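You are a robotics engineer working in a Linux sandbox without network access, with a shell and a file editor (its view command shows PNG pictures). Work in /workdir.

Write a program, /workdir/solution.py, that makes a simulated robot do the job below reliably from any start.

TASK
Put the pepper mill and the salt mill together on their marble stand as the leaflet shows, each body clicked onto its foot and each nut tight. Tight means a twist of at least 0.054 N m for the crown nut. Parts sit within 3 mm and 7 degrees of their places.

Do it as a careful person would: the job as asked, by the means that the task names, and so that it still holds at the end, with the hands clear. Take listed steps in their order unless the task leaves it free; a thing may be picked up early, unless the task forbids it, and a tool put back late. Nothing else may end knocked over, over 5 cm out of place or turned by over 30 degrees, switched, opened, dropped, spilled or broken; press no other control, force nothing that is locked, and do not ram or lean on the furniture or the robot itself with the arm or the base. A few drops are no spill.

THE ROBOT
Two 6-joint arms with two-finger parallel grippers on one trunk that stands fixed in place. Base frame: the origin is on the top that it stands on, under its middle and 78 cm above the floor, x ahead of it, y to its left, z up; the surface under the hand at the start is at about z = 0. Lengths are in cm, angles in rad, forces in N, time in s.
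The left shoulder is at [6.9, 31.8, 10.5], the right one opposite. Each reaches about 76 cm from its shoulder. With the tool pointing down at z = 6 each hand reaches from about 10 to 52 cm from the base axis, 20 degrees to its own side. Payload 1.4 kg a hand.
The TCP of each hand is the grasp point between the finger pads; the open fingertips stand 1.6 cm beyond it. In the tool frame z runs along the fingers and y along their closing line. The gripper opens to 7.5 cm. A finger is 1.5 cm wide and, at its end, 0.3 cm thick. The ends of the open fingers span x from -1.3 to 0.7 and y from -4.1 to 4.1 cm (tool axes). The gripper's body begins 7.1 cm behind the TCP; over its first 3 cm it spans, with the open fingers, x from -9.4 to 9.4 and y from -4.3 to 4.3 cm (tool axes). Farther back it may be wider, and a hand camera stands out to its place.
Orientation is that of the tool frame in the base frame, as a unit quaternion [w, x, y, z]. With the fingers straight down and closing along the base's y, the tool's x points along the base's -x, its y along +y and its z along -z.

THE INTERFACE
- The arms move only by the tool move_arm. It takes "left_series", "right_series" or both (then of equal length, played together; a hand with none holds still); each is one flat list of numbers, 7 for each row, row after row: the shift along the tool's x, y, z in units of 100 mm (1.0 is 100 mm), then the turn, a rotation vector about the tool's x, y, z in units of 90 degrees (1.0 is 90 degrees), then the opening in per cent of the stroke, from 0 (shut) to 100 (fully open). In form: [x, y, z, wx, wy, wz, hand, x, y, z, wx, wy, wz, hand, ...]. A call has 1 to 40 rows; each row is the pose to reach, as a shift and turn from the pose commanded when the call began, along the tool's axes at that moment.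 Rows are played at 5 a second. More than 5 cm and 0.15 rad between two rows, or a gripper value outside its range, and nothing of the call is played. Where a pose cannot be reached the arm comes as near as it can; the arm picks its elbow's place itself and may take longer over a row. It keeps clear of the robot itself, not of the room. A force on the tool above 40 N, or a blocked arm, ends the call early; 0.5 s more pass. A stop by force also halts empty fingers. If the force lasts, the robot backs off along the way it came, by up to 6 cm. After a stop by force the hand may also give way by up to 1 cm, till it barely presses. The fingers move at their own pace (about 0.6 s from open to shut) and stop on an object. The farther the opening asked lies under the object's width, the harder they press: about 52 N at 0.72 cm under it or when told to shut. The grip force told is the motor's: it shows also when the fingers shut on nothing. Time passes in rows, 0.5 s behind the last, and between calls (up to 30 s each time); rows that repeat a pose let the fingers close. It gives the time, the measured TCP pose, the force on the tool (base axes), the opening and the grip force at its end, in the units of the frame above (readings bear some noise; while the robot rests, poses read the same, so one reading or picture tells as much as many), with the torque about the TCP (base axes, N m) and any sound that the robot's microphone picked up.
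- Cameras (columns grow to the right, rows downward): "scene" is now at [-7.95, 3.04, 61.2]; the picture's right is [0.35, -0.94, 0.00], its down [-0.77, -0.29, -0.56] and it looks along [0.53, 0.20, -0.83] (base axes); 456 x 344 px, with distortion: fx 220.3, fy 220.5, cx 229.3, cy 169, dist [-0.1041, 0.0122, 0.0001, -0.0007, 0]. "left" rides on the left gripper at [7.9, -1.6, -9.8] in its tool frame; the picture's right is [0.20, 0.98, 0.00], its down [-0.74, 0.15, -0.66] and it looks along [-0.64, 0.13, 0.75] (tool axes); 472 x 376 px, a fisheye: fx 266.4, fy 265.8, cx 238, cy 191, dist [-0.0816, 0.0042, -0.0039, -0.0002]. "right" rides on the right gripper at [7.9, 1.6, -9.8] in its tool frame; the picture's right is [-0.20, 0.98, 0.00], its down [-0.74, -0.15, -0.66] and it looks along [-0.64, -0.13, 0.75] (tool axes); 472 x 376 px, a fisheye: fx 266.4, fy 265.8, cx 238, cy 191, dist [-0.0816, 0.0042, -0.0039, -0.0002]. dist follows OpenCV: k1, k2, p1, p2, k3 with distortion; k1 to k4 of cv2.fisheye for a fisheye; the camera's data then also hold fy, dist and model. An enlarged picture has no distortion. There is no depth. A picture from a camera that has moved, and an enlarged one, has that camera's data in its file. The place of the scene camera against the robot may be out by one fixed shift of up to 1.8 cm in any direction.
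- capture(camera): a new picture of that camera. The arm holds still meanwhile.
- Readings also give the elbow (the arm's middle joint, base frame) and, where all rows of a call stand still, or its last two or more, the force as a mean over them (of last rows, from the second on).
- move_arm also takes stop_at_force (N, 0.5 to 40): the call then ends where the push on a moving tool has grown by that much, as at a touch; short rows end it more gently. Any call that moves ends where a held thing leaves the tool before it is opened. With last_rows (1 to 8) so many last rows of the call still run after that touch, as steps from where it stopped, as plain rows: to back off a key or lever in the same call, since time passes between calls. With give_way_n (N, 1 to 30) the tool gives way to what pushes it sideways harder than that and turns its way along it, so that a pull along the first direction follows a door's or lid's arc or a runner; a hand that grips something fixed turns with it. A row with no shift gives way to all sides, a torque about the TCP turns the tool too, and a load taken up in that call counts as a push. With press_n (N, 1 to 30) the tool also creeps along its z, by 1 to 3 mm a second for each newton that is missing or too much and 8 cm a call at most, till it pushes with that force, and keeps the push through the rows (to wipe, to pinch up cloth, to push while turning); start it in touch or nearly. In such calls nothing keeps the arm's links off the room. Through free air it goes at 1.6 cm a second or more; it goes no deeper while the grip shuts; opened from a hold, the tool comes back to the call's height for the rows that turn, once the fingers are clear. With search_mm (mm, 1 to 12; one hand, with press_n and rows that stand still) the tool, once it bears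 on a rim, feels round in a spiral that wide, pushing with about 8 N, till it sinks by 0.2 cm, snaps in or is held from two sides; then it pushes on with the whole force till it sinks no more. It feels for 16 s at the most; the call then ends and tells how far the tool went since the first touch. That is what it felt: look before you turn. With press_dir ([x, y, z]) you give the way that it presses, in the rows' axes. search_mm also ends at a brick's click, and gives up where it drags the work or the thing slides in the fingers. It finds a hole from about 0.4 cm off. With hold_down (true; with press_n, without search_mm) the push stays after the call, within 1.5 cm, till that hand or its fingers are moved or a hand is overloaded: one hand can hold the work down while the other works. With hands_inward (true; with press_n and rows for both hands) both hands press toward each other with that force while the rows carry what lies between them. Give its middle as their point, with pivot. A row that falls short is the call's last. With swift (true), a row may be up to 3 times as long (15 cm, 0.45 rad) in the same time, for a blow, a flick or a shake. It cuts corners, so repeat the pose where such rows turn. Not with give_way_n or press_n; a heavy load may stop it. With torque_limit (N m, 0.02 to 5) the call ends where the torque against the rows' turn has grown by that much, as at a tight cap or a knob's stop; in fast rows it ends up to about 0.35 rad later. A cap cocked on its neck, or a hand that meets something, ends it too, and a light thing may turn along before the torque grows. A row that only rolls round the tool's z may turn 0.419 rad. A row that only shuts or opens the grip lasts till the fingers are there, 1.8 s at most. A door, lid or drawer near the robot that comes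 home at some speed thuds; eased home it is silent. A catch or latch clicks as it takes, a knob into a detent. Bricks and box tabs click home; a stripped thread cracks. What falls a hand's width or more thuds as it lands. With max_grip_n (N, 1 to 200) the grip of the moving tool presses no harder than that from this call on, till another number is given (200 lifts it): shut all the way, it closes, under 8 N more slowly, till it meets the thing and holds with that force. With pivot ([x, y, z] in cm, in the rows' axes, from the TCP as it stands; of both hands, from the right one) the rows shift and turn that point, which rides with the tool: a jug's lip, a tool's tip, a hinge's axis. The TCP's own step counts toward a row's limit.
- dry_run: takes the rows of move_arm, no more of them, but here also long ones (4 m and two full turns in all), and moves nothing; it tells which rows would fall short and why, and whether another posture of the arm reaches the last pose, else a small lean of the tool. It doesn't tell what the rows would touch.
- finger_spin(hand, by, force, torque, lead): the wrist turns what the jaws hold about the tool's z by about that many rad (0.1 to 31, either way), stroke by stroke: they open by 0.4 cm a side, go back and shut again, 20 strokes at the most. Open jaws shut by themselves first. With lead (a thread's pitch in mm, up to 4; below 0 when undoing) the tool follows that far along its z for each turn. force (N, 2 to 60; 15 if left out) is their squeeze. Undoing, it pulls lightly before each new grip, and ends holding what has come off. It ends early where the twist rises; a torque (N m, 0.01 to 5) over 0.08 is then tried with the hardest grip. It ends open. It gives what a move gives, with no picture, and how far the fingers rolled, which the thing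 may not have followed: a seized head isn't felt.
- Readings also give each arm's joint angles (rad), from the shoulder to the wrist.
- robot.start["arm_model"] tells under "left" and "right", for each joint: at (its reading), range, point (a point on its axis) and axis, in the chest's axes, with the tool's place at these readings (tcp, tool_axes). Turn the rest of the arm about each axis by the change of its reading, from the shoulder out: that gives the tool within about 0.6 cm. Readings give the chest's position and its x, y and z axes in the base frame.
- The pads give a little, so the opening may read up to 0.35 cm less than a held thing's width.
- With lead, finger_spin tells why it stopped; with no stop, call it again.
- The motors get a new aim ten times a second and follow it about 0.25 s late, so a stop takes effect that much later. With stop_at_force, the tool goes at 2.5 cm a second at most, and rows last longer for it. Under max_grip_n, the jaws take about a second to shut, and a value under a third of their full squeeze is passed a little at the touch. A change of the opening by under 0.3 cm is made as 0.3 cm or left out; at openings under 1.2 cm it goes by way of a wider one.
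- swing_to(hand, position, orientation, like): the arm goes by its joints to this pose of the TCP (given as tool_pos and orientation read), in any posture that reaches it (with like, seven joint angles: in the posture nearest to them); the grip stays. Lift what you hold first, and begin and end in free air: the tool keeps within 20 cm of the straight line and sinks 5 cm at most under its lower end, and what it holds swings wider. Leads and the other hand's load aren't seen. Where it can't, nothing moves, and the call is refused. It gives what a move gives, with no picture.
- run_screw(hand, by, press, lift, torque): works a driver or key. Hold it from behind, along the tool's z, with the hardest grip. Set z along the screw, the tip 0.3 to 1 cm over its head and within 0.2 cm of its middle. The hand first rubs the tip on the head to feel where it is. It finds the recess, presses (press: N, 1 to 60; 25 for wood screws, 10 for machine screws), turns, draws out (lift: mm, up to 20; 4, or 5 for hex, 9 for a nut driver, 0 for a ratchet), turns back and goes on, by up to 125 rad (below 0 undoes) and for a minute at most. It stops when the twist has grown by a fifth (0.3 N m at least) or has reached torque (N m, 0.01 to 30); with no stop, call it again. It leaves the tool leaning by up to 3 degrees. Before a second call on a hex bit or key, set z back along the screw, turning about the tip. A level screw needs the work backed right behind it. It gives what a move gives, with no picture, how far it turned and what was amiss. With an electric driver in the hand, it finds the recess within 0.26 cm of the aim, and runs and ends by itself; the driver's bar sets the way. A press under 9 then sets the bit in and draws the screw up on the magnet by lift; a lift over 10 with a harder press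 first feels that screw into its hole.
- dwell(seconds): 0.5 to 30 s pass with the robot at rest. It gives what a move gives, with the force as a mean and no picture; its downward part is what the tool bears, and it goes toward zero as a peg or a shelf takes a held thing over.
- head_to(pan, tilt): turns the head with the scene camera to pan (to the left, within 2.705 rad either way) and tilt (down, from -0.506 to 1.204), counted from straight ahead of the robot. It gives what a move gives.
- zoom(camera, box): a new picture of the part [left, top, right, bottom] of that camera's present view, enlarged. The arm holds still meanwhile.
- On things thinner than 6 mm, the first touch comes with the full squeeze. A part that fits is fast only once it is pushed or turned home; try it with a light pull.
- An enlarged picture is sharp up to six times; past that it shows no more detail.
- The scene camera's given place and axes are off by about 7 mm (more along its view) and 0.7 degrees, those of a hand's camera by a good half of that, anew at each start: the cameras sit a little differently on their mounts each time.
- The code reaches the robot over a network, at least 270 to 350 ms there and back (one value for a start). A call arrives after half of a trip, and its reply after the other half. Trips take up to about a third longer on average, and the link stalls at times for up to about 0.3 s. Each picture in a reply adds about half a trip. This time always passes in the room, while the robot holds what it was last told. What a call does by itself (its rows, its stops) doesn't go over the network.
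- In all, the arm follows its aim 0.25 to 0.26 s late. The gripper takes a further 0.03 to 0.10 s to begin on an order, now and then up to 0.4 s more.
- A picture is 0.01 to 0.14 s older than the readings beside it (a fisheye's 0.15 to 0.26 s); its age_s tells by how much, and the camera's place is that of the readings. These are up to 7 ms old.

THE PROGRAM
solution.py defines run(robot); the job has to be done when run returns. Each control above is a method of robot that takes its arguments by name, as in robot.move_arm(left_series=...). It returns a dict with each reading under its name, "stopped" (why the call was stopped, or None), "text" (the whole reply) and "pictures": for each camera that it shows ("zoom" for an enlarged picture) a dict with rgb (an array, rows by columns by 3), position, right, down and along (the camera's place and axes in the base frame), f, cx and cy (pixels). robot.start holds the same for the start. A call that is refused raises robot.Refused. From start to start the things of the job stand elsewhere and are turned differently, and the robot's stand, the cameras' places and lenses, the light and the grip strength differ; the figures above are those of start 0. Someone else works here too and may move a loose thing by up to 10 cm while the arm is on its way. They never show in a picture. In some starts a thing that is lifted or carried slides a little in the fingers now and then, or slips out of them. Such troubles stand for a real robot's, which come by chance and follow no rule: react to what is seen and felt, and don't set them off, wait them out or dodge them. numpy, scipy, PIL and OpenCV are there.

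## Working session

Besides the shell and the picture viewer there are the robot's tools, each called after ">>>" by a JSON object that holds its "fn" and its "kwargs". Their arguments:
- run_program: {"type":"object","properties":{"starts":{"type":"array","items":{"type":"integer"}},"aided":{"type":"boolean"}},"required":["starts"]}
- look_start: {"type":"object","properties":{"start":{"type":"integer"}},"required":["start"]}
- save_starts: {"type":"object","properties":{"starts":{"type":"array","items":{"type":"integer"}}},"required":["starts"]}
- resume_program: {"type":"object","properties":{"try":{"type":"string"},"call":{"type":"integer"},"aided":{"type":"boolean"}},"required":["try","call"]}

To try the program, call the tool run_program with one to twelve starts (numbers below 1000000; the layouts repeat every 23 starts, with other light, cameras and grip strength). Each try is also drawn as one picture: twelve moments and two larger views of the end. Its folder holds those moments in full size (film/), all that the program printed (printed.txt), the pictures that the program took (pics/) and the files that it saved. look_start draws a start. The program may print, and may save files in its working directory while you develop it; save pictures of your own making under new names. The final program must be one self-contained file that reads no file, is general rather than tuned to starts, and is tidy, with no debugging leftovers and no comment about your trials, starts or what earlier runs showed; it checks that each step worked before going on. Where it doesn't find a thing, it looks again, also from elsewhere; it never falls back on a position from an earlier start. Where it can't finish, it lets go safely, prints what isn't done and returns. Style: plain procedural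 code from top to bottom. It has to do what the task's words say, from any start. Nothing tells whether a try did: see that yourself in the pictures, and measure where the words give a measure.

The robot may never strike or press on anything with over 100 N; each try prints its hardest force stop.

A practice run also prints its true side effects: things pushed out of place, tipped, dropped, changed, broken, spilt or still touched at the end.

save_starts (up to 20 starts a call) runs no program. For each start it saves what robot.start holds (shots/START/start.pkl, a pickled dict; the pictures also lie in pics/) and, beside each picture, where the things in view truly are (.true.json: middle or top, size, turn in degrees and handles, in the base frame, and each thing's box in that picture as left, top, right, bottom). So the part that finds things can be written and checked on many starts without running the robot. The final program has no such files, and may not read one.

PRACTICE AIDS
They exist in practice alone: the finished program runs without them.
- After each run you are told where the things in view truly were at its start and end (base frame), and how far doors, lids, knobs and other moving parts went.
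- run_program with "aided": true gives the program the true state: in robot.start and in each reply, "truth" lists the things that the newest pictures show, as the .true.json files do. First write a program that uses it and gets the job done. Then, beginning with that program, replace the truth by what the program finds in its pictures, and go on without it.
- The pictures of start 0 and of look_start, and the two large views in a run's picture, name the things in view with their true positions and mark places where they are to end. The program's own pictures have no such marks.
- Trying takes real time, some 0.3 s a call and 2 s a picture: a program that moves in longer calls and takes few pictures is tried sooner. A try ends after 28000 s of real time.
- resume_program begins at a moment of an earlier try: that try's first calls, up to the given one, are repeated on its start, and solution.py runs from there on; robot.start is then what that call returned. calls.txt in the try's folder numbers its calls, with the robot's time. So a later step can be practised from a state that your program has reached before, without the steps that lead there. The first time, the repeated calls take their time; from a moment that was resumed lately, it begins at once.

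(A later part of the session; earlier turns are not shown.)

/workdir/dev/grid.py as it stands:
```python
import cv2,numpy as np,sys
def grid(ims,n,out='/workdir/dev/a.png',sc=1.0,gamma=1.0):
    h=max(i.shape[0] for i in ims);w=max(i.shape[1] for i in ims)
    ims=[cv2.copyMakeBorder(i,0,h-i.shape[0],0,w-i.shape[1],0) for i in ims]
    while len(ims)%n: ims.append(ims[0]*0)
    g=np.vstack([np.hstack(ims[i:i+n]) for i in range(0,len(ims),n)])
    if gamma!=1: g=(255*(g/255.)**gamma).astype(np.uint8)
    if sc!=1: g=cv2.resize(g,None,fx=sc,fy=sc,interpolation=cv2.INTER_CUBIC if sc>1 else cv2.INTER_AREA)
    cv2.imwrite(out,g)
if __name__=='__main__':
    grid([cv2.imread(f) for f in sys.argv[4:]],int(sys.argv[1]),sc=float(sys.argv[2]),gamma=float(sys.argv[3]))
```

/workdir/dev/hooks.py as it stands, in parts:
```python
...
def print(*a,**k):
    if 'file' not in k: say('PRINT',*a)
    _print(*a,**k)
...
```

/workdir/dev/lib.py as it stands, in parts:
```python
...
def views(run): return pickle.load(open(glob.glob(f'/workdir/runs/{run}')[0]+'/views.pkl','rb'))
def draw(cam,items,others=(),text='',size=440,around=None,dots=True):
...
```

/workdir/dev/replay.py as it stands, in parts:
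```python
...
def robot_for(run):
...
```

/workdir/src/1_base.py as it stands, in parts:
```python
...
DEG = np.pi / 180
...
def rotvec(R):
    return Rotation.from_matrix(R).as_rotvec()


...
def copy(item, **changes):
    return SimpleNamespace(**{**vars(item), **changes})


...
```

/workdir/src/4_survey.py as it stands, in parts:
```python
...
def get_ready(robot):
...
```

```bash
cd /workdir; cat src/8_fit.py
```

```text
# ---------------------------------------------------------------- putting on

# Levels are heights of a part's lower end over the stand's top.
LEVEL = {'foot': 0, 'shaft': -0.8, 'ring': 0.4, 'spring': 1.9, 'body': 1.3, 'head': 8.9, 'nut': 12.2}
ROD_TOP = LEVEL['shaft'] + height('shaft')
THREAD_START, PITCH = 12.8, 0.1
# Narrow places on a part's way down: their level, how far it goes in, and how well it must be aimed.
GATES = {
    'foot': [(0.4, 0.4, 0.13)],
    'shaft': [(0.0, 0.8, 0.1)],
    'ring': [(1.9, 0.7, 0.1)],
    'spring': [(ROD_TOP, 0.6, 0.12)],
    'body': [(1.9, 0.4, 0.14)],
    'head': [(ROD_TOP, 0.6, 0.11), (9.5, 0.6, 0.2)],
    'nut': [(ROD_TOP, ROD_TOP - THREAD_START, 0.1)],
}
# Where to feel for a gate, as (ahead, left) of where it is seen.
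FEELS = [(0, 0), (0, 0), (-.15, 0), (.15, 0), (0, .13), (0, -.13), (-.28, 0), (.28, 0)]
# These would swivel between the fingertips if they were pushed and turned where they catch.
DELICATE = ('ring', 'spring', 'head')


def carried(part):
    """Update the held part's pose from the hand's."""
    P, R = tool_pose()
    part.pos, part.R = P + R @ part.hold[0], R @ part.hold[1]


def pose_holding(part, pos, R):
    """The tool pose nearest to R that has the held part upright with its lower end at pos."""
    R = swing(R @ part.hold[1][:, 2], UP) @ R
    return pos - R @ part.hold[0], R


def heading_of(R):
    return np.arctan2(-R[1, 0], -R[0, 0])


def stack(mill):
    return [part for (owner, _), part in S.parts.items() if owner == mill and part.fitted]


def level_of(part):
    return part.pos[2] - S.stand.pos[2]


def on_mill(mill, level):
    return seat(mill) + level * UP


def suppose_at(part, level):
    part.pos, part.R = on_mill(part.mill, level), np.eye(3)


def arrival_level(part):
    return (ROD_TOP if S.parts[part.mill, 'shaft'].fitted else 1.2) + 1.7


def room_at(part, poses):
    """Room to the joints' limits and to everything but the part's own mill."""
    room = min(joint_room(posture_for(*pose)) for pose in poses)
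    return room, clearance(poses, GRIP[part.kind].opening, obstacles(part, *stack(part.mill)))


def plan_fitting(part):
    """Tool axes for putting a part on its mill. A shaft's square peg is kept square to the stand."""
    R, plans = tool_pose()[1], []
    turns = bearing(seat(part.mill)) - heading_of(R) + np.arange(-60, 61, 10) * DEG
    if part.kind == 'shaft':
        peg = S.stand.R.T @ R @ part.hold[1][:, 0]
        turns = np.arange(-2, 3) * np.pi / 2 - np.arctan2(peg[1], peg[0])
    for turn in turns:
        poses = [pose_holding(part, on_mill(part.mill, level), rot(UP * turn) @ R)
                 for level in np.linspace(arrival_level(part), LEVEL[part.kind] + 0.5, 4)]
        room, gap = room_at(part, poses)
        if room > 0.02 and gap > 0.2:
            merit = min(gap, 2) + 10 * min(room, 0.12) + heading_merit(part.mill, heading_of(poses[0][1]))
            plans.append((merit, poses[0][1]))
    if not plans:
        raise Trouble(f'the {part.mill} mill is out of reach')
    return max(plans, key=lambda plan: plan[0])[1]


def visible_stack(part):
    """What is on the part's mill already and can be seen, each set to its proper place."""
    fixed = [t for t in stack(part.mill) if t is not part]
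    for t in fixed:
        suppose_at(t, LEVEL[t.kind])
    covered = ('ring', 'spring') if any(t.kind == 'body' for t in fixed) else ()
    return [t for t in fixed if t.kind not in covered]


def swivelled(part, cams, others):
    """Other poses that a part may have taken by swivelling between the fingertips."""
    if part.kind == 'shaft':
        guess = copy(part)
        find_lean(cams, guess, others, 0.25)
        return [guess]
    grip, closing = on_axis(part, GRIP[part.kind].h), tool_pose()[1][:, 1]
    turns = [rot(closing * angle * DEG) for angle in (-9, 9) if part.kind != 'spring']
    return [copy(part, pos=grip + turn @ (part.pos - grip), R=turn @ part.R) for turn in turns]


def locate(part, cams, reach):
    """Fit a part, its mill and the hand camera's pose to a picture from each camera."""
    hand, scene = cams
    fixed = visible_stack(part)
    others = fixed + [t for t in things(part) if flat_distance(t.pos, seat(part.mill)) > 1]
    axes, held = tool_pose()[1], part is S.held
    # A spring's outline is ragged, so a held one is taken to be midway between the jaws.
    centred = held and part.kind == 'spring'
    swivel = np.array([.03, .1, .03]) / (3 if part.kind == 'spring' else 1)

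    def fit(guess, reach):
        if centred:
            guess.score = snap(cams, guess, others, 1.3 * reach, axes[:, [0, 2, 1]])
        else:
            guess.score = snap(cams, guess, others, reach, ray_axes(hand, on_axis(guess, 1)), 1.5 * reach)
        grip = on_axis(guess, GRIP[part.kind].h)
        refine(cams, [guess] + fixed + [S.stand],
               [slack([guess], grip, [.15, .015 if centred else .15, .15], swivel, axes),
                slack([hand, guess] if held else [hand], grip, 0.2, 0.006), slack([scene], grip, 0.03),
                *[slack([t], t.pos, [.06, .06, .02], np.array([.015, .015, 0]) * (t.kind == 'shaft')) for t in fixed]],
               others)
        return guess

    shift = best_shift([hand], fixed + [S.stand], others + [part], reach + 0.2, ray_axes(hand, part.pos))[0]
    hand.pos = hand.pos - shift
    first = fit(copy(part, pos=part.pos - shift * held, held=held), reach)
    for rod in [t for t in fixed if t.kind == 'shaft' and t.support < 0.8 and level_of(part) > 6 and part.kind != 'nut']:
        find_lean(cams, rod, others + [first], 0.1)
        fit(first, reach)
    best = first
    if first.support < 0.86:
        rivals = [fit(guess, 0.4) for guess in swivelled(first, cams, others)]
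        best = fit(max([first] + rivals, key=lambda guess: guess.support + 0.04 * (guess is first)), 0.1)
    part.pos, part.R, part.support, part.score = best.pos, best.R, best.support, best.score
    R = hand.R @ S.mount.R.T
    part.hold = (part.pos - hand.pos) @ R + S.mount.pos, R.T @ part.R
    if held and not centred and part.support > 0.7:
        S.mount.pos[1] -= 0.2 * np.clip(off_middle(part), -0.1, 0.1)
    P, R = tool_pose()
    S.drift = S.drift + part.pos - P - R @ part.hold[0]


def watch(part, reach):
    """Measure a part against its mill in both cameras."""
    if part is S.held:
        carried(part)
    below = thing('rim', on_mill(part.mill, max(0, level_of(part) - 2.2)))
    points = np.vstack([circle(part, radius(part.kind), h) for h in (0, min(height(part.kind), 9))]
                       + [circle(below, 2.9 if level_of(part) < 6 else 0.5, 0)])
    cams = [look(points, 0.3 + reach), look(np.vstack([points, seat(part.mill)]), reach, 'scene')]
    locate(part, cams, reach)
    if S.stand.support < 0.45:
        raise Trouble('the stand is not seen where it was')
    if part.support < 0.45:
        raise Trouble(f'{name(part)} is not seen where it should be')


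def gate_point(part, level):
    shaft = S.parts[part.mill, 'shaft']
    return on_axis(shaft, height('shaft')) if level == ROD_TOP else on_mill(part.mill, level)


def line_up(part, R, level, offset, tolerance):
    """Bring the held part to just over a gate, aimed at it."""
    for round_ in range(5):
        goal = gate_point(part, level) + offset
        miss = np.linalg.norm(miss_below(goal, part.hold[0]))
        if miss > 0.6 or not 0.35 < level_of(part) - level < 1.35 or lean(part) > 3 * DEG:
            move(pose_holding(part, goal + 0.85 * UP, R), step=1.5)
        elif miss < tolerance + 0.015 * round_:
            return
        trim(goal, part.hold[0], tolerance)
        watch(part, 0.3)


def free_turn(part, R, most):
    """How far, up to `most`, the hand can turn about the mill with the part."""
    for turn in most * np.linspace(1, 0, 10):
        room, gap = room_at(part, [pose_holding(part, part.pos, rot(UP * turn * u) @ R) for u in (0.5, 1)])
        if room > 0.05 and gap > 0.7:
            break
    return turn


def twirl(part, R, most):
    """Turn the held part to and fro under a light push, so that it finds its way in."""
    turns = [free_turn(part, R, most), free_turn(part, R, -most), 0]
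    poses = [pose_holding(part, part.pos, rot(UP * turn) @ R) for turn in turns]
    postures = postures_along(S.q, poses, 1.0, part.hold[0])
    push = pushing(-4 * UP, part.hold[0])
    play([aim + push for aim in aims_along(postures)])


def pass_gate(part, R, level, depth, tolerance):
    """Feed the held part through a narrow place; where it catches, lift it and feel round."""
    if level_of(part) > level + 2.5:
        move(pose_holding(part, on_mill(part.mill, level + 1.1), R), step=1.2)
        watch(part, 0.4)
    for attempt, feel in enumerate(FEELS):
        line_up(part, R, level, rot(UP * heading_of(R))[:, :2] @ feel, tolerance)
        for push in range(2 if part.kind in DELICATE else 3):
            if push < 2:
                dip(level_of(part) - level + depth + 0.2 + 0.2 * push, part.hold[0])
            else:
                twirl(part, R, (20 + 25 * (attempt > 0) * (part.kind == 'shaft')) * DEG)
            watch(part, 0.3)
            astray = flat_distance(part.pos, gate_point(part, level)) > 0.45 or lean(part) > 7 * DEG
            if level_of(part) < level - 0.55 * depth and not astray:
                return
            if astray or (part.kind in DELICATE and level_of(part) > level - 0.15):
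                break
        move(pose_holding(part, part.pos + (level + 0.9 - level_of(part)) * UP, R), step=1.2)
        watch(part, 0.3)
    raise Trouble(f'{name(part)} does not go in')


def lower_spring(spring, R):
    """Lead the spring down the rod. Tells whether it is round the rod."""
    move(pose_holding(spring, on_mill(spring.mill, LEVEL['spring'] + 1.6), R), step=1.2)
    watch(spring, 0.5)
    return flat_distance(spring.pos, seat(spring.mill)) < 0.5


def click_home(body, R):
    """Push the body down, harder and harder. Tells whether its catch has snapped."""
    rest, clicked = S.q - DROOP, False
    for force in (12, 24, 33, 39, 44, 48):
        told = play([rest + pushing(-force * UP, body.hold[0])] * 3)
        clicked = 'snap' in told or 'click' in told
        if clicked or S.force[2] > 34:
            break
    play([rest] * 2)
    return clicked


def screw_down(nut, R):
    """Turn the nut down stroke by stroke. Tells whether it has come tight, so that the fingers slide on it."""
    opening, about = GRIP['nut'].opening, nut.hold[0].copy()
    R = pose_holding(nut, nut.pos, rot(UP * (bearing(nut.pos) - heading_of(R))) @ R)[1]
    first, last = free_turn(nut, R, 57 * DEG), free_turn(nut, R, -57 * DEG)
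    level, twists = level_of(nut), []

    def sweep(q, start, end, drop):
        postures = [q]
        for turn in np.linspace(start, end, int(abs(end - start) / 0.135) + 2)[1:]:
            axes = rot(UP * turn) @ R
            postures.append(joints_for(on_mill(nut.mill, level - drop) - axes @ about, axes, postures[-1]))
        return postures

    play(aims_along(postures_along(S.q, [pose_holding(nut, nut.pos - 0.2 * UP, rot(UP * last) @ R)], 1.0, about)))
    S.held = None
    for stroke in range(40):
        back = sweep(S.q, last, first, 0)
        forth = sweep(back[-1], first, last, 0.1)
        play([S.aim] + aims_along(back[1:] + forth), [opening] * len(back) + [0] * len(forth))
        if not gripped(nut):
            raise Trouble(f'{name(nut)} is not between the fingers')
        twists.append(abs(S.aim - S.q)[5] * STIFFNESS[5])
        level = max(level - PITCH * (first - last) / (2 * np.pi), LEVEL['nut'] - 0.1)
        say('stroke', stroke, round(twists[-1], 3), S.width, S.squeeze, DEV.last['left_wrist_torque'], S.force)
        if stroke % 5 == 4:
            watch(nut, 0.3)
            level = level_of(nut)
        if stroke > 15 and level < LEVEL['nut'] + 0.15 and (
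                min(twists[-3:]) > np.median(twists[:12]) + 0.07 or stroke > 27):
            return True
    return False


def let_go(part):
    S.held = None
    set_jaws(min(GRIP[part.kind].width + 1.4, FULL_OPENING))
    P, R = tool_pose()
    move(raised(P - 3.5 * R[:, 2] * [1, 1, 0], R, P[2] - 3.5 * R[2, 2]), step=1.5)


def sits(part):
    """Look whether a part that was let go is in its place."""
    suppose_at(part, LEVEL[part.kind])
    watch(part, 0.4)
    sunk = abs(level_of(part) - LEVEL[part.kind]) < (0.45 if part.kind == 'spring' else 0.22)
    return sunk and flat_distance(part.pos, seat(part.mill)) < 0.33 and lean(part) < 5 * DEG


def put_on(part):
    R = plan_fitting(part)
    finish = {'spring': lower_spring, 'body': click_home, 'nut': screw_down}.get(part.kind)
    travel(*pose_holding(part, on_mill(part.mill, arrival_level(part)), R))
    watch(part, 0.8)
    for gate in GATES[part.kind][:-1]:
        pass_gate(part, R, *gate)
    for _ in range(4):
        pass_gate(part, R, *GATES[part.kind][-1])
        if finish is None or finish(part, R):
            let_go(part)
            if sits(part):
                suppose_at(part, LEVEL[part.kind])
                part.fitted = True
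                return
            print(f'{name(part)} does not sit in its place; taking it again')
            heading, tilt = heading_of(R), GRIP[part.kind].tilts[0] * DEG
            set_jaws(GRIP[part.kind].opening)
            move(grasp_pose(part, heading, tilt), step=1.5)
            grasp(part, heading, tilt, watch)
        if part.kind == 'nut':
            break
        move(pose_holding(part, on_mill(part.mill, GATES[part.kind][-1][0] + 0.9), R), step=1.2)
        watch(part, 0.5)
    raise Trouble(f'{name(part)} does not come to its place')


# ---------------------------------------------------------------- the job

def set_back(part):
    """Take the held part off its mill and stand it where it came from."""
    carried(part)
    if flat_distance(part.pos, seat(part.mill)) < 2:
        move(pose_holding(part, np.r_[part.pos[:2], on_mill(part.mill, arrival_level(part))[2]], tool_pose()[1]),
             step=1.2)
    P, R = pose_holding(part, *part.home)
    travel(P + 3.5 * UP, R)
    move((P, R), step=0.7)
    carried(part)
    let_go(part)


def clear_hand():
    """Get the hand empty and clear of everything."""
    if S.held and gripped(S.held):
        set_back(S.held)
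    elif S.opening == 0:
        S.held = None
        set_jaws(min(S.width + 1.4, FULL_OPENING))
    travel(*lookout(bearing(tool_pose()[0])))


def install(mill, kind):
    for attempt in range(4):
        try:
            if attempt:
                clear_hand()
            if attempt or (mill, kind) not in S.parts:
                survey(attempt)
            if (mill, kind) not in S.parts:
                raise Trouble(f'the {mill} {kind} was not found')
            pick(S.parts[mill, kind])
            return put_on(S.parts[mill, kind])
        except Trouble as trouble:
            print(f'{trouble}; trying again')
    raise Trouble(f'the {mill} {kind} could not be fitted')


def run(robot):
    steps = [(mill, kind) for kind in LEVEL for mill in MILLS]
    try:
        get_ready(robot)
        while steps:
            install(*steps[0])
            steps.pop(0)
        print('Both mills are assembled.')
    except (Trouble, robot.Refused) as trouble:
        print(f'Stopped: {trouble}. Not done:', ', '.join(' '.join(step) for step in steps))
    try:
        if S.parts:
            clear_hand()
    except (Trouble, robot.Refused) as trouble:
        print(f'The hand could not be drawn back: {trouble}.')
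```

```bash
cd /workdir; cat dev/hooks.py dev/t_all.py dev/mk.sh dev/lib.py dev/see.py dev/lg.py dev/replay.py dev/mock.py; ls dev runs
```

```text
# ---- dev hooks
import pickle, time, gzip, base64, copy as pycopy, traceback
np.set_printoptions(precision=2,suppress=True,linewidth=200)
DEV=SimpleNamespace(log=[],n=0,base=0,shots=0,t0=time.time(),last={},off=False,views=[],truth=[],known={},quiet=False,f=open('trace.txt','w'))
def say(*a): print(f"[{DEV.n+DEV.base} {DEV.last.get('time_s',0):.0f}s]",*a,flush=True,file=DEV.f)
_print=print
def print(*a,**k):
    if 'file' not in k: say('PRINT',*a)
    _print(*a,**k)
class Tap:
    def __init__(s,r): s.r=r; s.start=r.start; s.Refused=r.Refused; DEV.log.append(('start',{},dict(r.start))); DEV.last=r.start
    def __getattr__(s,n):
        def f(**k):
            try: r=getattr(s.r,n)(**k)
            except s.Refused as e:
                say('REFUSED',n,e); DEV.n+=1; DEV.log.append((n,k,str(e))); raise
            DEV.n+=1
            q=dict(r);q['pictures']={c:dict(p,rgb=cv2.imencode('.jpg',p['rgb'],[1,95])[1]) for c,p in r.get('pictures',{}).items()}
            DEV.log.append((n,k,q))
            if 'time_s' in r: DEV.last=r
            if 'truth' in r and n=='zoom':
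                if DEV.truth and DEV.tt==DEV.n-1: DEV.truth=r['truth']+[t for t in DEV.truth if not any(t['name']==u['name'] and t['centre']==u['centre'] for u in r['truth'])]
                else: DEV.truth=r['truth']
                DEV.tt=DEV.n
            if r.get('stopped'): say('STOPPED',n,r['stopped'])
            for l in r['text'].split('\n'):
                if not l.startswith(('time_s','left','right','chest','head pan')) and 'times; it has' not in l and 'stops so far' not in l: say('   TEXT',l[:300])
            return r
        return f
def dump():
    if not DEV.off: pickle.dump(DEV.log,open('log.pkl','wb'));pickle.dump(DEV.views,open('views.pkl','wb'))
def slim(c):
    if not hasattr(c,'jpg'): c.jpg=cv2.imencode('.jpg',c.rgb,[1,95])[1]
    return SimpleNamespace(**{k:v if k=='jpg' else pycopy.copy(v) for k,v in vars(c).items() if k not in('image','fields','rgb')})
def state():
    for l in S.lens.values(): l.rgb=l.image=None
    return pickle.dumps({k:v for k,v in vars(S).items() if k not in('robot','sights')})
_look=look
DEV.cams=[]
def look(*a):
    c=_look(*a);DEV.cams=DEV.cams[-1:]+[c];DEV.views.append(SimpleNamespace(n=DEV.n+DEV.base,fn='look',cams=[slim(c)],args=a));return c
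def logged(fn,count):
    f=globals()[fn]
    def g(part,reach):
        v=SimpleNamespace(fn=fn,key=(part.mill,part.kind),reach=reach,pre=state())
        try: return f(part,reach)
        finally:
            v.n=DEV.n+DEV.base;v.post=state();v.truth=DEV.truth;v.cams=[slim(c) for c in DEV.cams[-count:]];DEV.views.append(v)
    globals()[fn]=g
logged('watch',2);logged('sight_loose',1)
def checkpoint(tag):
    d={k:v for k,v in vars(S).items() if k!='robot'}
    for l in d['lens'].values(): l.rgb=l.image=None
    pickle.dump(d,open(f'ck_{DEV.n+DEV.base:04d}_{tag}.pkl','wb'))
def restore(robot,b):
    vars(S).update(pickle.loads(gzip.decompress(base64.b64decode(b)))); S.robot=robot
def true_of(part):
    st=[t for t in DEV.truth if t['name']=='marble mill stand']
    if st: DEV.ts=np.r_[st[0]['centre'][:2],5.6]
    if not hasattr(DEV,'ts'): DEV.ts=S.stand.pos
    c=(on_axis(part,height(part.kind)/2)-S.stand.pos)@S.stand.R+DEV.ts;ts=[t for t in DEV.truth if part.kind in t['name'] and 'size' in t and 'holder' not in t['name']]
    if not ts: return ''
    t=min(ts,key=lambda t:np.linalg.norm(c-t['centre']))
    return f"| E{c-t['centre']} y{t['yaw']:.0f} t{t['tilt']} L{t['foot_top_z'][0]-5.6:.1f}"
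def wrap(n,after,before=None):
    f=globals()[n]
    def g(*a,**k):
        b=before(*a,**k) if before else None;r=None
        try:
            r=f(*a,**k);return r
        finally: after(b,r,*a,**k)
    globals()[n]=g
def _w0(part,reach):
    if part is S.held: carried(part)
    return part.pos.copy()
wrap('sight_loose',lambda p0,r,part,reach:say('sight',part.kind,'d',part.pos-p0,'z',round(part.pos[2]-board_z(),2),'s',round(part.support,2),'off',off_grip(part),true_of(part)),lambda part,reach:part.pos.copy())
wrap('watch',lambda p0,r,part,reach:say('watch',part.kind,'d',part.pos-p0,'L',round(level_of(part),2),'off',(part.pos-seat(part.mill))[:2],'lean',(part.R[:2,2]/DEG).round(1),'tip',(gate_point(part,ROD_TOP)-seat(part.mill))[:2] if level_of(part)>8 else '','s',round(getattr(part,'support',0),2),round(getattr(part,'score',0),2),[round(float(getattr(t,'support',0)),1) for t in (S.stand,S.parts[part.mill,'shaft'])],true_of(part)),_w0)
wrap('trim',lambda a,r,goal,about,tolerance:say('trim',a[0],'->',miss_below(goal,about),DEV.n-a[1]),lambda goal,about,tolerance:(miss_below(goal,about),DEV.n))
wrap('dip',lambda z,r,depth,about:say('dip',round(depth,2),round(z-tool_pose()[0][2],2)),lambda *a:tool_pose()[0][2])
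wrap('click_home',lambda z,r,*a:say('click',r,[l[2]['left_wrist_force'][2] for l in DEV.log[z:]]),lambda *a:len(DEV.log))
wrap('twirl',lambda z,r,*a:say('twirl',round(z-tool_pose()[0][2],2)),lambda *a:tool_pose()[0][2])
wrap('pick',lambda z,r,part:say('== picked',name(part),S.width,'heading',round(heading_of(tool_pose()[1])/DEG)))
wrap('plan_fitting',lambda z,R,part:say('fit heading',None if R is None else round(heading_of(R)/DEG)))
wrap('survey',lambda z,r,a:say('survey',len(S.parts),' '.join(f'{m[0]}{k}{(p.pos[:2]-S.stand.pos[:2]).round(1)}' for (m,k),p in S.parts.items() if not p.fitted)))
wrap('get_ready',lambda z,r,robot:say('ready',getattr(S,'stand',None) and (S.stand.pos,S.stand.support),len(getattr(S,'sights',[])),S.mount.pos,S.lens['scene'].pos))
wrap('install',lambda z,r,m,k:None,lambda m,k:(say('#### install',m,k),checkpoint(m[0]+k)))
_run=run
def run(robot):
    try:
        if 'CK' in globals():
            tap=Tap(robot);restore(tap,CK)
            globals()['get_ready']=lambda r:None
            _i=install
            globals()['install']=lambda m,k:None if (m,k) in S.parts and S.parts[m,k].fitted else _i(m,k)
            _run(tap)
        else: _run(Tap(robot))
    except Exception: say(traceback.format_exc());raise
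    finally: say('real',round(time.time()-DEV.t0),'cpu',round(time.process_time()));dump()
#!/bin/bash
# mk.sh TEST [checkpoint.pkl]
cd /workdir; cat src/*.py dev/hooks.py > solution.py
if [ -n "$2" ]; then python3 -c "
import gzip,base64,re;print('CK=',base64.b64encode(gzip.compress(open('$2','rb').read())));print('DEV.base=',int(re.search(r'ck_(\d+)','$2').group(1)))" >> solution.py; fi
cat dev/$1.py >> solution.py; python3 -m py_compile solution.py; date
import sys,glob,pickle,numpy as np,cv2,copy as pycopy
from types import SimpleNamespace as NS
exec(compile(''.join(open(f).read() for f in sorted(glob.glob('/workdir/src/*.py'))),'src','exec'),globals())
from grid import grid as montage
np.set_printoptions(precision=2,suppress=True,linewidth=200)
def wake(c):
    c=pycopy.copy(c)
    if hasattr(c,'jpg'): c.rgb=cv2.imdecode(c.jpg,1)
    c.image=cv2.GaussianBlur(np.sqrt(c.rgb.astype(np.float32)/255+.02),(0,0),.7);c.fields={};return c
def views(run): return pickle.load(open(glob.glob(f'/workdir/runs/{run}')[0]+'/views.pkl','rb'))
def draw(cam,items,others=(),text='',size=440,around=None,dots=True):
    lo=np.zeros(2);span=cam.size.max()
    if around is not None:
        X,r=around;span=2*r*cam.focal[0]/np.linalg.norm(X-cam.pos);lo=project(cam,X)-span/2
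    k=size/span;M=np.array([[k,0,-k*lo[0]],[0,k,-k*lo[1]]])
    im=cv2.warpAffine(np.ascontiguousarray((255*(cam.rgb[:,:,::-1]/255.)**0.75).astype(np.uint8)),M,(size,size),flags=cv2.INTER_CUBIC)
    for it,col in zip(items,[(0,255,0),(255,0,255),(0,255,255),(255,255,0),(0,0,255)]*9):
        if not dots: break
        for u,v in np.round((project(cam,outline(cam,it,list(items)+list(others))[:,:3])-lo)*k).astype(int):
            if 0<=u<size and 0<=v<size: im[v:v+2,u:u+2]=col
    cv2.putText(im,text,(4,16),0,0.5,(0,0,255),1);return im
"""see.py COLS RADIUS RUN:N,N.. : logged fits -> dev/a.png (radius 0 = whole picture; trailing r = raw; h/s = only hand/scene)"""
from lib import *
import os
ims=[];rad=float(sys.argv[2]);size=int(os.environ.get('SZ',400))
for a in sys.argv[3:]:
    run,ns=a.split(':');V=views(run if 'start' in run else '022_start'+run)
    for n in ns.split(','):
        k=int(n.rstrip('rhs'));v=[v for v in V if v.n==k][-1]
        if v.fn=='look':
            ims.append(draw(wake(v.cams[0]),[],[],f'{run} {n}',size));continue
        vars(S).update(pickle.loads(v.post));part=S.parts[v.key]
        items=[part]+(visible_stack(part)+[S.stand] if v.fn=='watch' else [])
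        for j,c in enumerate(v.cams):
            if ('h' in n and j==1) or ('s' in n and j==0): continue
            ims.append(draw(wake(c),items,things(part),f'{run} {n} {part.kind} {getattr(part,"support",0):.2f}',size,(on_axis(part,min(1.5,height(part.kind)/2)),rad) if rad else None,'r' not in n))
montage(ims,int(sys.argv[1]))
"""lg.py RUN FROM TO : calls"""
from lib import *
run=sys.argv[1];L=pickle.load(open(glob.glob('/workdir/runs/'+(run if 'start' in run else '022_start'+run))[0]+'/log.pkl','rb'))
for i in range(int(sys.argv[2]),min(len(L),int(sys.argv[3])+1)):
    n,k,r=L[i]
    if isinstance(r,str): print(i,n,'REFUSED',r);continue
    if n=='zoom': print(i,'zoom',k['camera']);continue
    print(i,n,len(k.get('left_series',[]))//7,{a:b for a,b in k.items() if a!='left_series'},'t',r['time_s'],r['left_tool_pos'],r['left_joint angles'],'F',r['left_wrist_force'],'w',r['left_gripper_width'],r['left_grip_force'],[l for l in r['text'].split('\n') if not l.startswith(('time_s','left','right','chest','head pan'))])
"""replay.py RUN.. : get_ready + survey against logged replies"""
import lib,time
from lib import *
class End(BaseException): pass
def robot_for(run):
    log=pickle.load(open(f'/workdir/runs/{run}/log.pkl','rb'))
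    log_=log
    class R:
        class Refused(Exception): pass
        start=log_[0][2];log=log_;i=0;truth=[]
        def __getattr__(s,n):
            def f(**k):
                R.i+=1
                while run.startswith('021') and 5<R.i<22 and n=='zoom' and log[R.i+1][0]=='zoom': R.i+=1
                if R.i>=len(log_) or log_[R.i][0]!=n: raise End(f'{R.i} {n}')
                r=dict(log[R.i][2]);R.truth=R.truth+r.get('truth',[])
                r['pictures']={c:dict(p,rgb=cv2.imdecode(p['rgb'],1)) for c,p in r.get('pictures',{}).items()}
                return r
            return f
    return R()
if __name__=='__main__':
  for run in sys.argv[1:]:
    r=robot_for(run);t0=time.time()
    old=pickle.load(open(sorted(glob.glob(f'/workdir/runs/{run}/ck_*'))[0],'rb'))
    get_ready(r);print(run,'mount',S.mount.pos,old['mount'].pos,'stand',S.stand.pos,old['stand'].pos,round(S.stand.support,2),len(S.sights),'scene',S.lens['scene'].pos,old['lens']['scene'].pos,rotvec(S.lens['scene'].R@old['lens']['scene'].R.T)/DEG,round(time.time()-t0))
    survey(0);r.truth=r.truth+r.log[75][2]['truth']+r.log[66][2]['truth'];ts=np.r_[[t for t in r.truth if t['name']=='marble mill stand'][0]['centre'][:2],5.6]
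    for (m,k),p in S.parts.items():
        c=(on_axis(p,height(k)/2)-S.stand.pos)@S.stand.R+ts
        t=min([t for t in r.truth if k in t['name'] and 'size' in t and 'holder' not in t['name']],key=lambda t:np.linalg.norm(c-t['centre']))
        print('  ',m,k,t['name'],c-t['centre'],round(p.score,2),round(lean(p)/DEG,1),t['tilt'],p.colour)
    print(round(time.time()-t0))
"""mock.py START.. : run the planning of src/*.py on a kinematic robot with perfect sight"""
import sys,glob,pickle,json,numpy as np,time
from types import SimpleNamespace as NS
src=''.join(open(f).read() for f in sorted(glob.glob('/workdir/src/*.py')))
T={'body':[(43.5,51.2),(43.5,15)],'foot':[(35,51.2),(26.5,15.7)],'head':[(43.5,59.4),(35,59.4)],'ring':[(26,59.7),(26.5,24.7)],'shaft':[(44.5,43.8),(35.7,15)],'spring':[(28.5,53.7),(28.5,48.2)],'nut':[(23.3,53.7),(23.3,48.2)]}
def go(n,verbose):
    g={};exec(compile(src,'src','exec'),g);m=NS(**g);S=m.S
    start=pickle.load(open(f'/workdir/shots/{n}/start.pkl','rb'))
    th=json.load(open(glob.glob(f'/workdir/shots/{n}/pics/*scene*.true.json')[0]))['things']
    off=np.array([t['centre'][:2] for t in th if t['name']=='salt mill foot'][0])-T['foot'][1]
    class Robot:
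        class Refused(Exception): pass
        t=0;w=7.5;calls=0
        def reply(s):
            q=s.q;P=m.chain(q)[0]
            return {'left_joint angles':[q[0],q[1],0,*q[2:]],'left_tool_pos':P,'left_gripper_width':s.w,'left_grip_force':10,'left_wrist_force':[0,0,0],'text':'snap','stopped':None}
        def swing_to(s,**k): s.aim=s.q.copy();return s.reply()
        def move_arm(s,left_series,**k):
            P0,R0=m.chain(s.aim)[:2];s.calls+=1;s.t+=.9
            for r in np.reshape(left_series,(-1,7)):
                a=m.joints_for(P0+R0@r[:3]*10,R0@m.rot(r[3:6]*np.pi/2),s.aim,m.chain);s.aim=a;s.t+=.2
                s.q=np.clip(s.q,a+m.DROOP-m.FRICTION,a+m.DROOP+m.FRICTION)
                s.w=max(r[6]*.075,m.GRIP[s.kind].width if hasattr(s,'kind') else 0)
            return s.reply()
    rb=Robot();rb.start=start;rb.q=np.array(start['left_joint angles'])[m.JOINTS];rb.aim=rb.q.copy()
    g['say']=lambda *a:None;g['DEV']=NS(last={'left_wrist_torque':0,'left_wrist_force':0})
    g['calibrate_mount']=lambda:None
    def find_stand():
        S.stand=m.thing('stand',[39.5+off[0],30.2+off[1],5.6]);return S.stand,None
    g['find_stand']=find_stand;g['calibrate_scene']=lambda *a:0
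    def sight_stand(*a): S.sights.append(0)
    g['sight_stand']=sight_stand
    g['look']=lambda *a,**k:NS(pos=np.zeros(3),R=np.eye(3))
    g['best_shift']=lambda *a:(np.zeros(3),1);g['find_lean']=lambda *a:0;g['refine']=lambda *a:0
    g['colours_at']=lambda *a:np.zeros((3,3))
    g['candidates']=lambda cams,kind,others:[m.thing(kind,[*(np.array(p)+off),3.6],colour=i) for i,p in enumerate(T[kind])]
    g['mills_for']=lambda kind,c:[m.MILLS[c]]
    def sight_loose(part,reach): rb.kind=part.kind;rb.t+=1.5;return True
    g['sight_loose']=sight_loose
    def watch(part,reach):
        rb.t+=3;part.support=1
        if part is S.held: m.carried(part)
        elif part.kind=='nut': m.suppose_at(part,12.2)
        m.hold(part)
    g['watch']=watch
    out=[]
    pg=g['plan_grasp']
    def plan_grasp(part):
        r=pg(part);h,t=r;gap=m.clearance([m.grasp_pose(part,h,t),m.hover_pose(part,h,t)],m.GRIP[part.kind].opening,m.obstacles(part))
        out.append(f'\n {part.mill[0]}{part.kind:7} turn {(h-m.bearing(part.pos))/m.DEG:4.0f} tilt {t/m.DEG:.0f} gap {gap:.1f}');return r
    g['plan_grasp']=plan_grasp
    pf=g['plan_fitting']
    def plan_fitting(part):
        R=pf(part);ro,gap=m.room_at(part,[m.pose_holding(part,m.on_mill(part.mill,l),R) for l in np.linspace(m.arrival_level(part),m.LEVEL[part.kind]+.5,4)])
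        out.append(f'| fit {m.heading_of(R)/m.DEG:4.0f} room {ro:.2f} gap {gap:.1f}');return R
    g['plan_fitting']=plan_fitting
    ft=g['free_turn']
    def free_turn(*a):
        r=ft(*a);out.append(f'ft {r/m.DEG:.0f}');return r
    g['free_turn']=free_turn
    tr=g['travel'];pl=g['play'];top=[0]
    def play(aims,*a,**k):
        top[0]=max([top[0]]+[m.chain(q)[0][2] for q in aims]);return pl(aims,*a,**k)
    g['play']=play
    def travel(*a):
        top[0]=0;tr(*a);out.append(f'z{top[0]:.0f}')
    g['travel']=travel
    t0=time.time();print(n,off,end=' ');g['run'](rb)
    if verbose: print(' '.join(out))
    print('   sim',round(rb.t),'calls',rb.calls,'cpu',round(time.time()-t0))
if __name__=='__main__':
    for n in sys.argv[1:]: go(int(n.rstrip('v')),n.endswith('v'))
dev:
a.png
b.png
b1.py
b2.py
b3.py
b4.py
base.py
bundle.pkl
bundle.py
cal0.py
cal8.pkl
d1.py
d2.py
data.py
dith.py
e1.txt
e2.txt
ed.py
err0.py
ev.py
fing.py
grid.py
hooks.py
kfit.py
kin.py
lg.py
lib.py
lint.py
m0.png
m1.png
m2.png
mk.sh
mock.py
mont.py
prof.py
replay.py
rp
see.py
t_a.py
t_all.py
t_b.py
t_c.py
t_cal.py
t_d.py
t_e.py
t_fric.py
t_sur.py
t_x.py
tm.py
v0.py
v1.py

runs:
004_start8
005_start8
006_start8
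007_start0
007_start3
008_start3
009_start13
009_start19
009_start2
009_start8
010_start0
010_start13
010_start2
010_start3
011_start0
012_start0
013_start0
014_start0
015_start0
016_start0
017_start0
018_start0
019_start0
020_start0
020_start13
020_start2
020_start3
021_start0
021_start13
021_start2
021_start8
022_start0
022_start10
022_start11
022_start12
022_start13
022_start15
022_start2
022_start21
022_start3
022_start4
022_start6
022_start8
```

```bash
cd /workdir/dev; export OMP_NUM_THREADS=1; python3 - <<'E'
from lib import *
for s in (15,3,12):
    V=views(f'022_start{s}');print(s,[(v.n,v.fn,v.args[1] if v.fn=='look' else '') for v in V[:16]])
E
head -30 ../runs/022_start15/trace.txt
```

```text
15 [(4, 'look', 1.5), (5, 'look', 42), (6, 'look', 10.5), (9, 'look', 4.7), (11, 'look', 2.7), (13, 'look', 2.7), (15, 'look', 1.9), (17, 'look', 1.9), (19, 'look', 1.9), (21, 'look', 1.9), (23, 'look', 1.9), (25, 'look', 15), (27, 'look', 15), (29, 'look', 15), (31, 'look', 15), (33, 'look', 15)]
3 [(4, 'look', 1.5), (5, 'look', 42), (6, 'look', 10.5), (9, 'look', 4.7), (11, 'look', 2.7), (13, 'look', 2.7), (15, 'look', 1.9), (17, 'look', 1.9), (19, 'look', 1.9), (21, 'look', 1.9), (23, 'look', 1.9), (25, 'look', 15), (27, 'look', 15), (29, 'look', 15), (31, 'look', 15), (33, 'look', 15)]
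12 [(4, 'look', 1.5), (5, 'look', 42), (6, 'look', 10.5), (9, 'look', 4.7), (11, 'look', 2.7), (13, 'look', 2.7), (15, 'look', 1.9), (17, 'look', 1.9), (19, 'look', 1.9), (21, 'look', 1.9), (23, 'look', 1.9), (25, 'look', 15), (27, 'look', 15), (29, 'look', 15), (31, 'look', 15), (33, 'look', 15)]
[23 44s] ready (array([35.07, 24.41,  3.82]), np.float64(0.9352783898546083)) 8 [  8.45  -1.6  -10.04] [-7.33  4.23 61.85]
[23 44s] #### install pepper foot
[45 106s] survey 14 pbody[ 3.9 20.1] sbody[  2.9 -14.4] sfoot[-13.2 -13.8] pfoot[-4.2 20.6] shead[-4.  27.7] phead[ 3.5 27.3] pring[-12.4  29. ] sring[-12.8  -4.9] pshaft[ 4.4 12.9] sshaft[ 6.9 24.6] pspring[-9.9 23.2] sspring[-9.6 17.9] pnut[-15.   23.5] snut[-15.  18.]
[47 112s] sight foot d [ 0.35  0.47 -0.19] z -0.19 s 0.59 off [ 0.61  0.61 -2.6 ] | E[ 0.6  -0.84 -2.01] y-90 t0 L-2.0
[49 115s] sight foot d [-0.09  0.04  0.03] z -0.16 s 0.49 off [0.06 0.1  0.21] | E[ 0.51 -0.8  -1.99] y-90 t0 L-2.0
[50 117s] dip -0.21 -0.1
[52 121s] == picked the pepper foot 4.83 heading 31
[52 121s] fit heading -32
[55 127s] watch foot d [-0.25 -0.13  0.25] L 3.02 off [-0.64 -0.12] lean [ 5.8 -2.7] tip  s 0.73 0.49 [0.8, 0.9] | E[-0.04  0.02  0.07] y-152 t3 L2.7
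[58 132s] watch foot d [-0.07 -0.24 -0.09] L 1.25 off [-0.46 -0.24] lean [ 0.4 -0.4] tip  s 0.71 0.39 [0.8, 0.9] | E[-0.25 -0.16 -0.  ] y-153 t5 L1.0
[60 140s] trim [ 0.25 -0.03] -> [-0.07 -0.  ] 1
[62 140s] watch foot d [-0.12  0.04 -0.08] L 1.1 off [0.07 0.06] lean [ 0.1 -0.2] tip  s 0.74 0.42 [0.8, 0.9] | E[-0.13 -0.15 -0.05] y-152 t5 L0.9
[63 146s] dip 1.3 1.0
[65 146s] watch foot d [-0.05  0.05  0.  ] L 0.08 off [-0.2  -0.01] lean [ 2.5 -0.1] tip  s 0.79 0.46 [0.9, 0.9] | E[-0.26 -0.12 -0.07] y-153 t3 L0.0
[69 152s] watch foot d [-0.2   0.02  0.05] L 0.05 off [-0.2   0.02] lean [ 4.4 -0.1] tip  s 0.83 0.42 [0.8, 0.9] | E[-0.22 -0.08 -0.  ] y-152 t0 L0.0
[69 152s] #### install salt foot
[71 161s] sight foot d [0.14 0.04 0.28] z 0.28 s 0.57 off [ 0.51 -0.18 -2.1 ] | E[0.35 0.36 0.23] y-90 t0 L-2.0
[73 164s] sight foot d [0.15 0.01 0.16] z 0.44 s 0.51 off [ 0.28 -0.16  0.3 ] | E[0.5  0.38 0.39] y-90 t0 L-2.0
[75 172s] trim [ 0.22 -0.08] -> [0.05 0.14] 2
[76 173s] dip -0.28 -0.19
[78 177s] == picked the salt foot 4.9 heading -3
[78 177s] fit heading -40
[81 181s] watch foot d [-0.92 -0.23  0.4 ] L 3.21 off [-0.86 -0.08] lean [ 2.4 -0.2] tip  s 0.54 0.32 [0.8, 0.3] | E[-0.22 -0.11  0.26] y-126 t4 L2.7
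[84 187s] watch foot d [ 0.34 -0.05 -0.13] L 1.27 off [ 0.1 -0. ] lean [ 0.5 -3.8] tip  s 0.72 0.37 [0.8, 0.3] | E[-0.09  0.04  0.02] y-127 t6 L0.9
[86 195s] trim [ 0.16 -0.2 ] -> [0.07 0.02] 1
[88 195s] watch foot d [-0.07  0.16 -0.13] L 1.03 off [-0.02  0.11] lean [-0.1  0.4] tip  s 0.71 0.31 [0.8, 0.3] | E[-0.13  0.02 -0.02] y-127 t5 L0.7
[89 202s] trim [ 0.12 -0.14] -> [-0.12 -0.01] 1
[91 202s] watch foot d [ 0.04 -0.    0.02] L 1.09 off [ 0.26 -0.02] lean [-0.6  0.8] tip  s 0.7 0.33 [0.8, 0.3] | E[-0.05 -0.   -0.06] y-126 t6 L0.8
[92 207s] dip 1.29 0.94
[94 207s] watch foot d [-0.07  0.01  0.03] L 0.17 off [0.01 0.03] lean [ 1.1 -0.1] tip  s 0.73 0.36 [0.8, 0.3] | E[-0.18  0.03  0.02] y-126 t4 L-0.1
```

```bash
cd /workdir/dev; export OMP_NUM_THREADS=1; cat > calv.py <<'E'
"""calv.py RUN.. : draw the stand sights of the calibration"""
from lib import *
import replay
ims=[]
for run in sys.argv[1:]:
    r=replay.robot_for(run)
    import lib
    _ref=lib.__dict__['refine'];rec=[]
    _fe=lib.fit_errors
    def ref(cams,items,*a,**k):
        o=_ref(cams,items,*a,**k);rec.append((cams[0],copy(items[0])));return o
    lib.refine=ref
    try: lib.get_ready(r)
    except replay.End as e: print(e)
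    lib.refine=_ref
    seen={}
    for c,it in rec:
        if id(c) not in seen or it.support>seen[id(c)][1].support: seen[id(c)]=(c,it)
    for c,it in list(seen.values())[:10]:
        ims.append(draw(c,[it],[],f'{run} {it.support:.2f}',380));print(it.kind,it.pos,rotvec(it.R)/DEG,round(it.support,2))
montage(ims,5)
E
python3 calv.py 022_start15
```

```text
fingers [14.82 45.38 25.01] [-77.59 135.3   18.39] 0.84
stand [35.28 25.56  5.26] [-0.29 -0.45 -0.16] 0.92
stand [33.41 25.71  4.74] [ 0.43 -4.9   2.88] 0.82
stand [32.15 26.91  4.9 ] [ 0.5  -2.56  1.23] 0.71
stand [35.65 24.61  3.75] [-0.91  1.1   0.03] 0.64
stand [36.17 23.34  4.1 ] [-0.89 -1.48 -6.38] 0.7
stand [34.82 23.83  3.75] [ 0.67 -0.79 -4.03] 0.79
stand [34.98 23.78  3.37] [-0.67  1.3  -2.46] 0.76
stand [34.62 24.29  3.46] [-0.77  0.58 -3.83] 0.7
stand [35.08 25.52  4.11] [ 0.08  2.89 -0.54] 0.83
```

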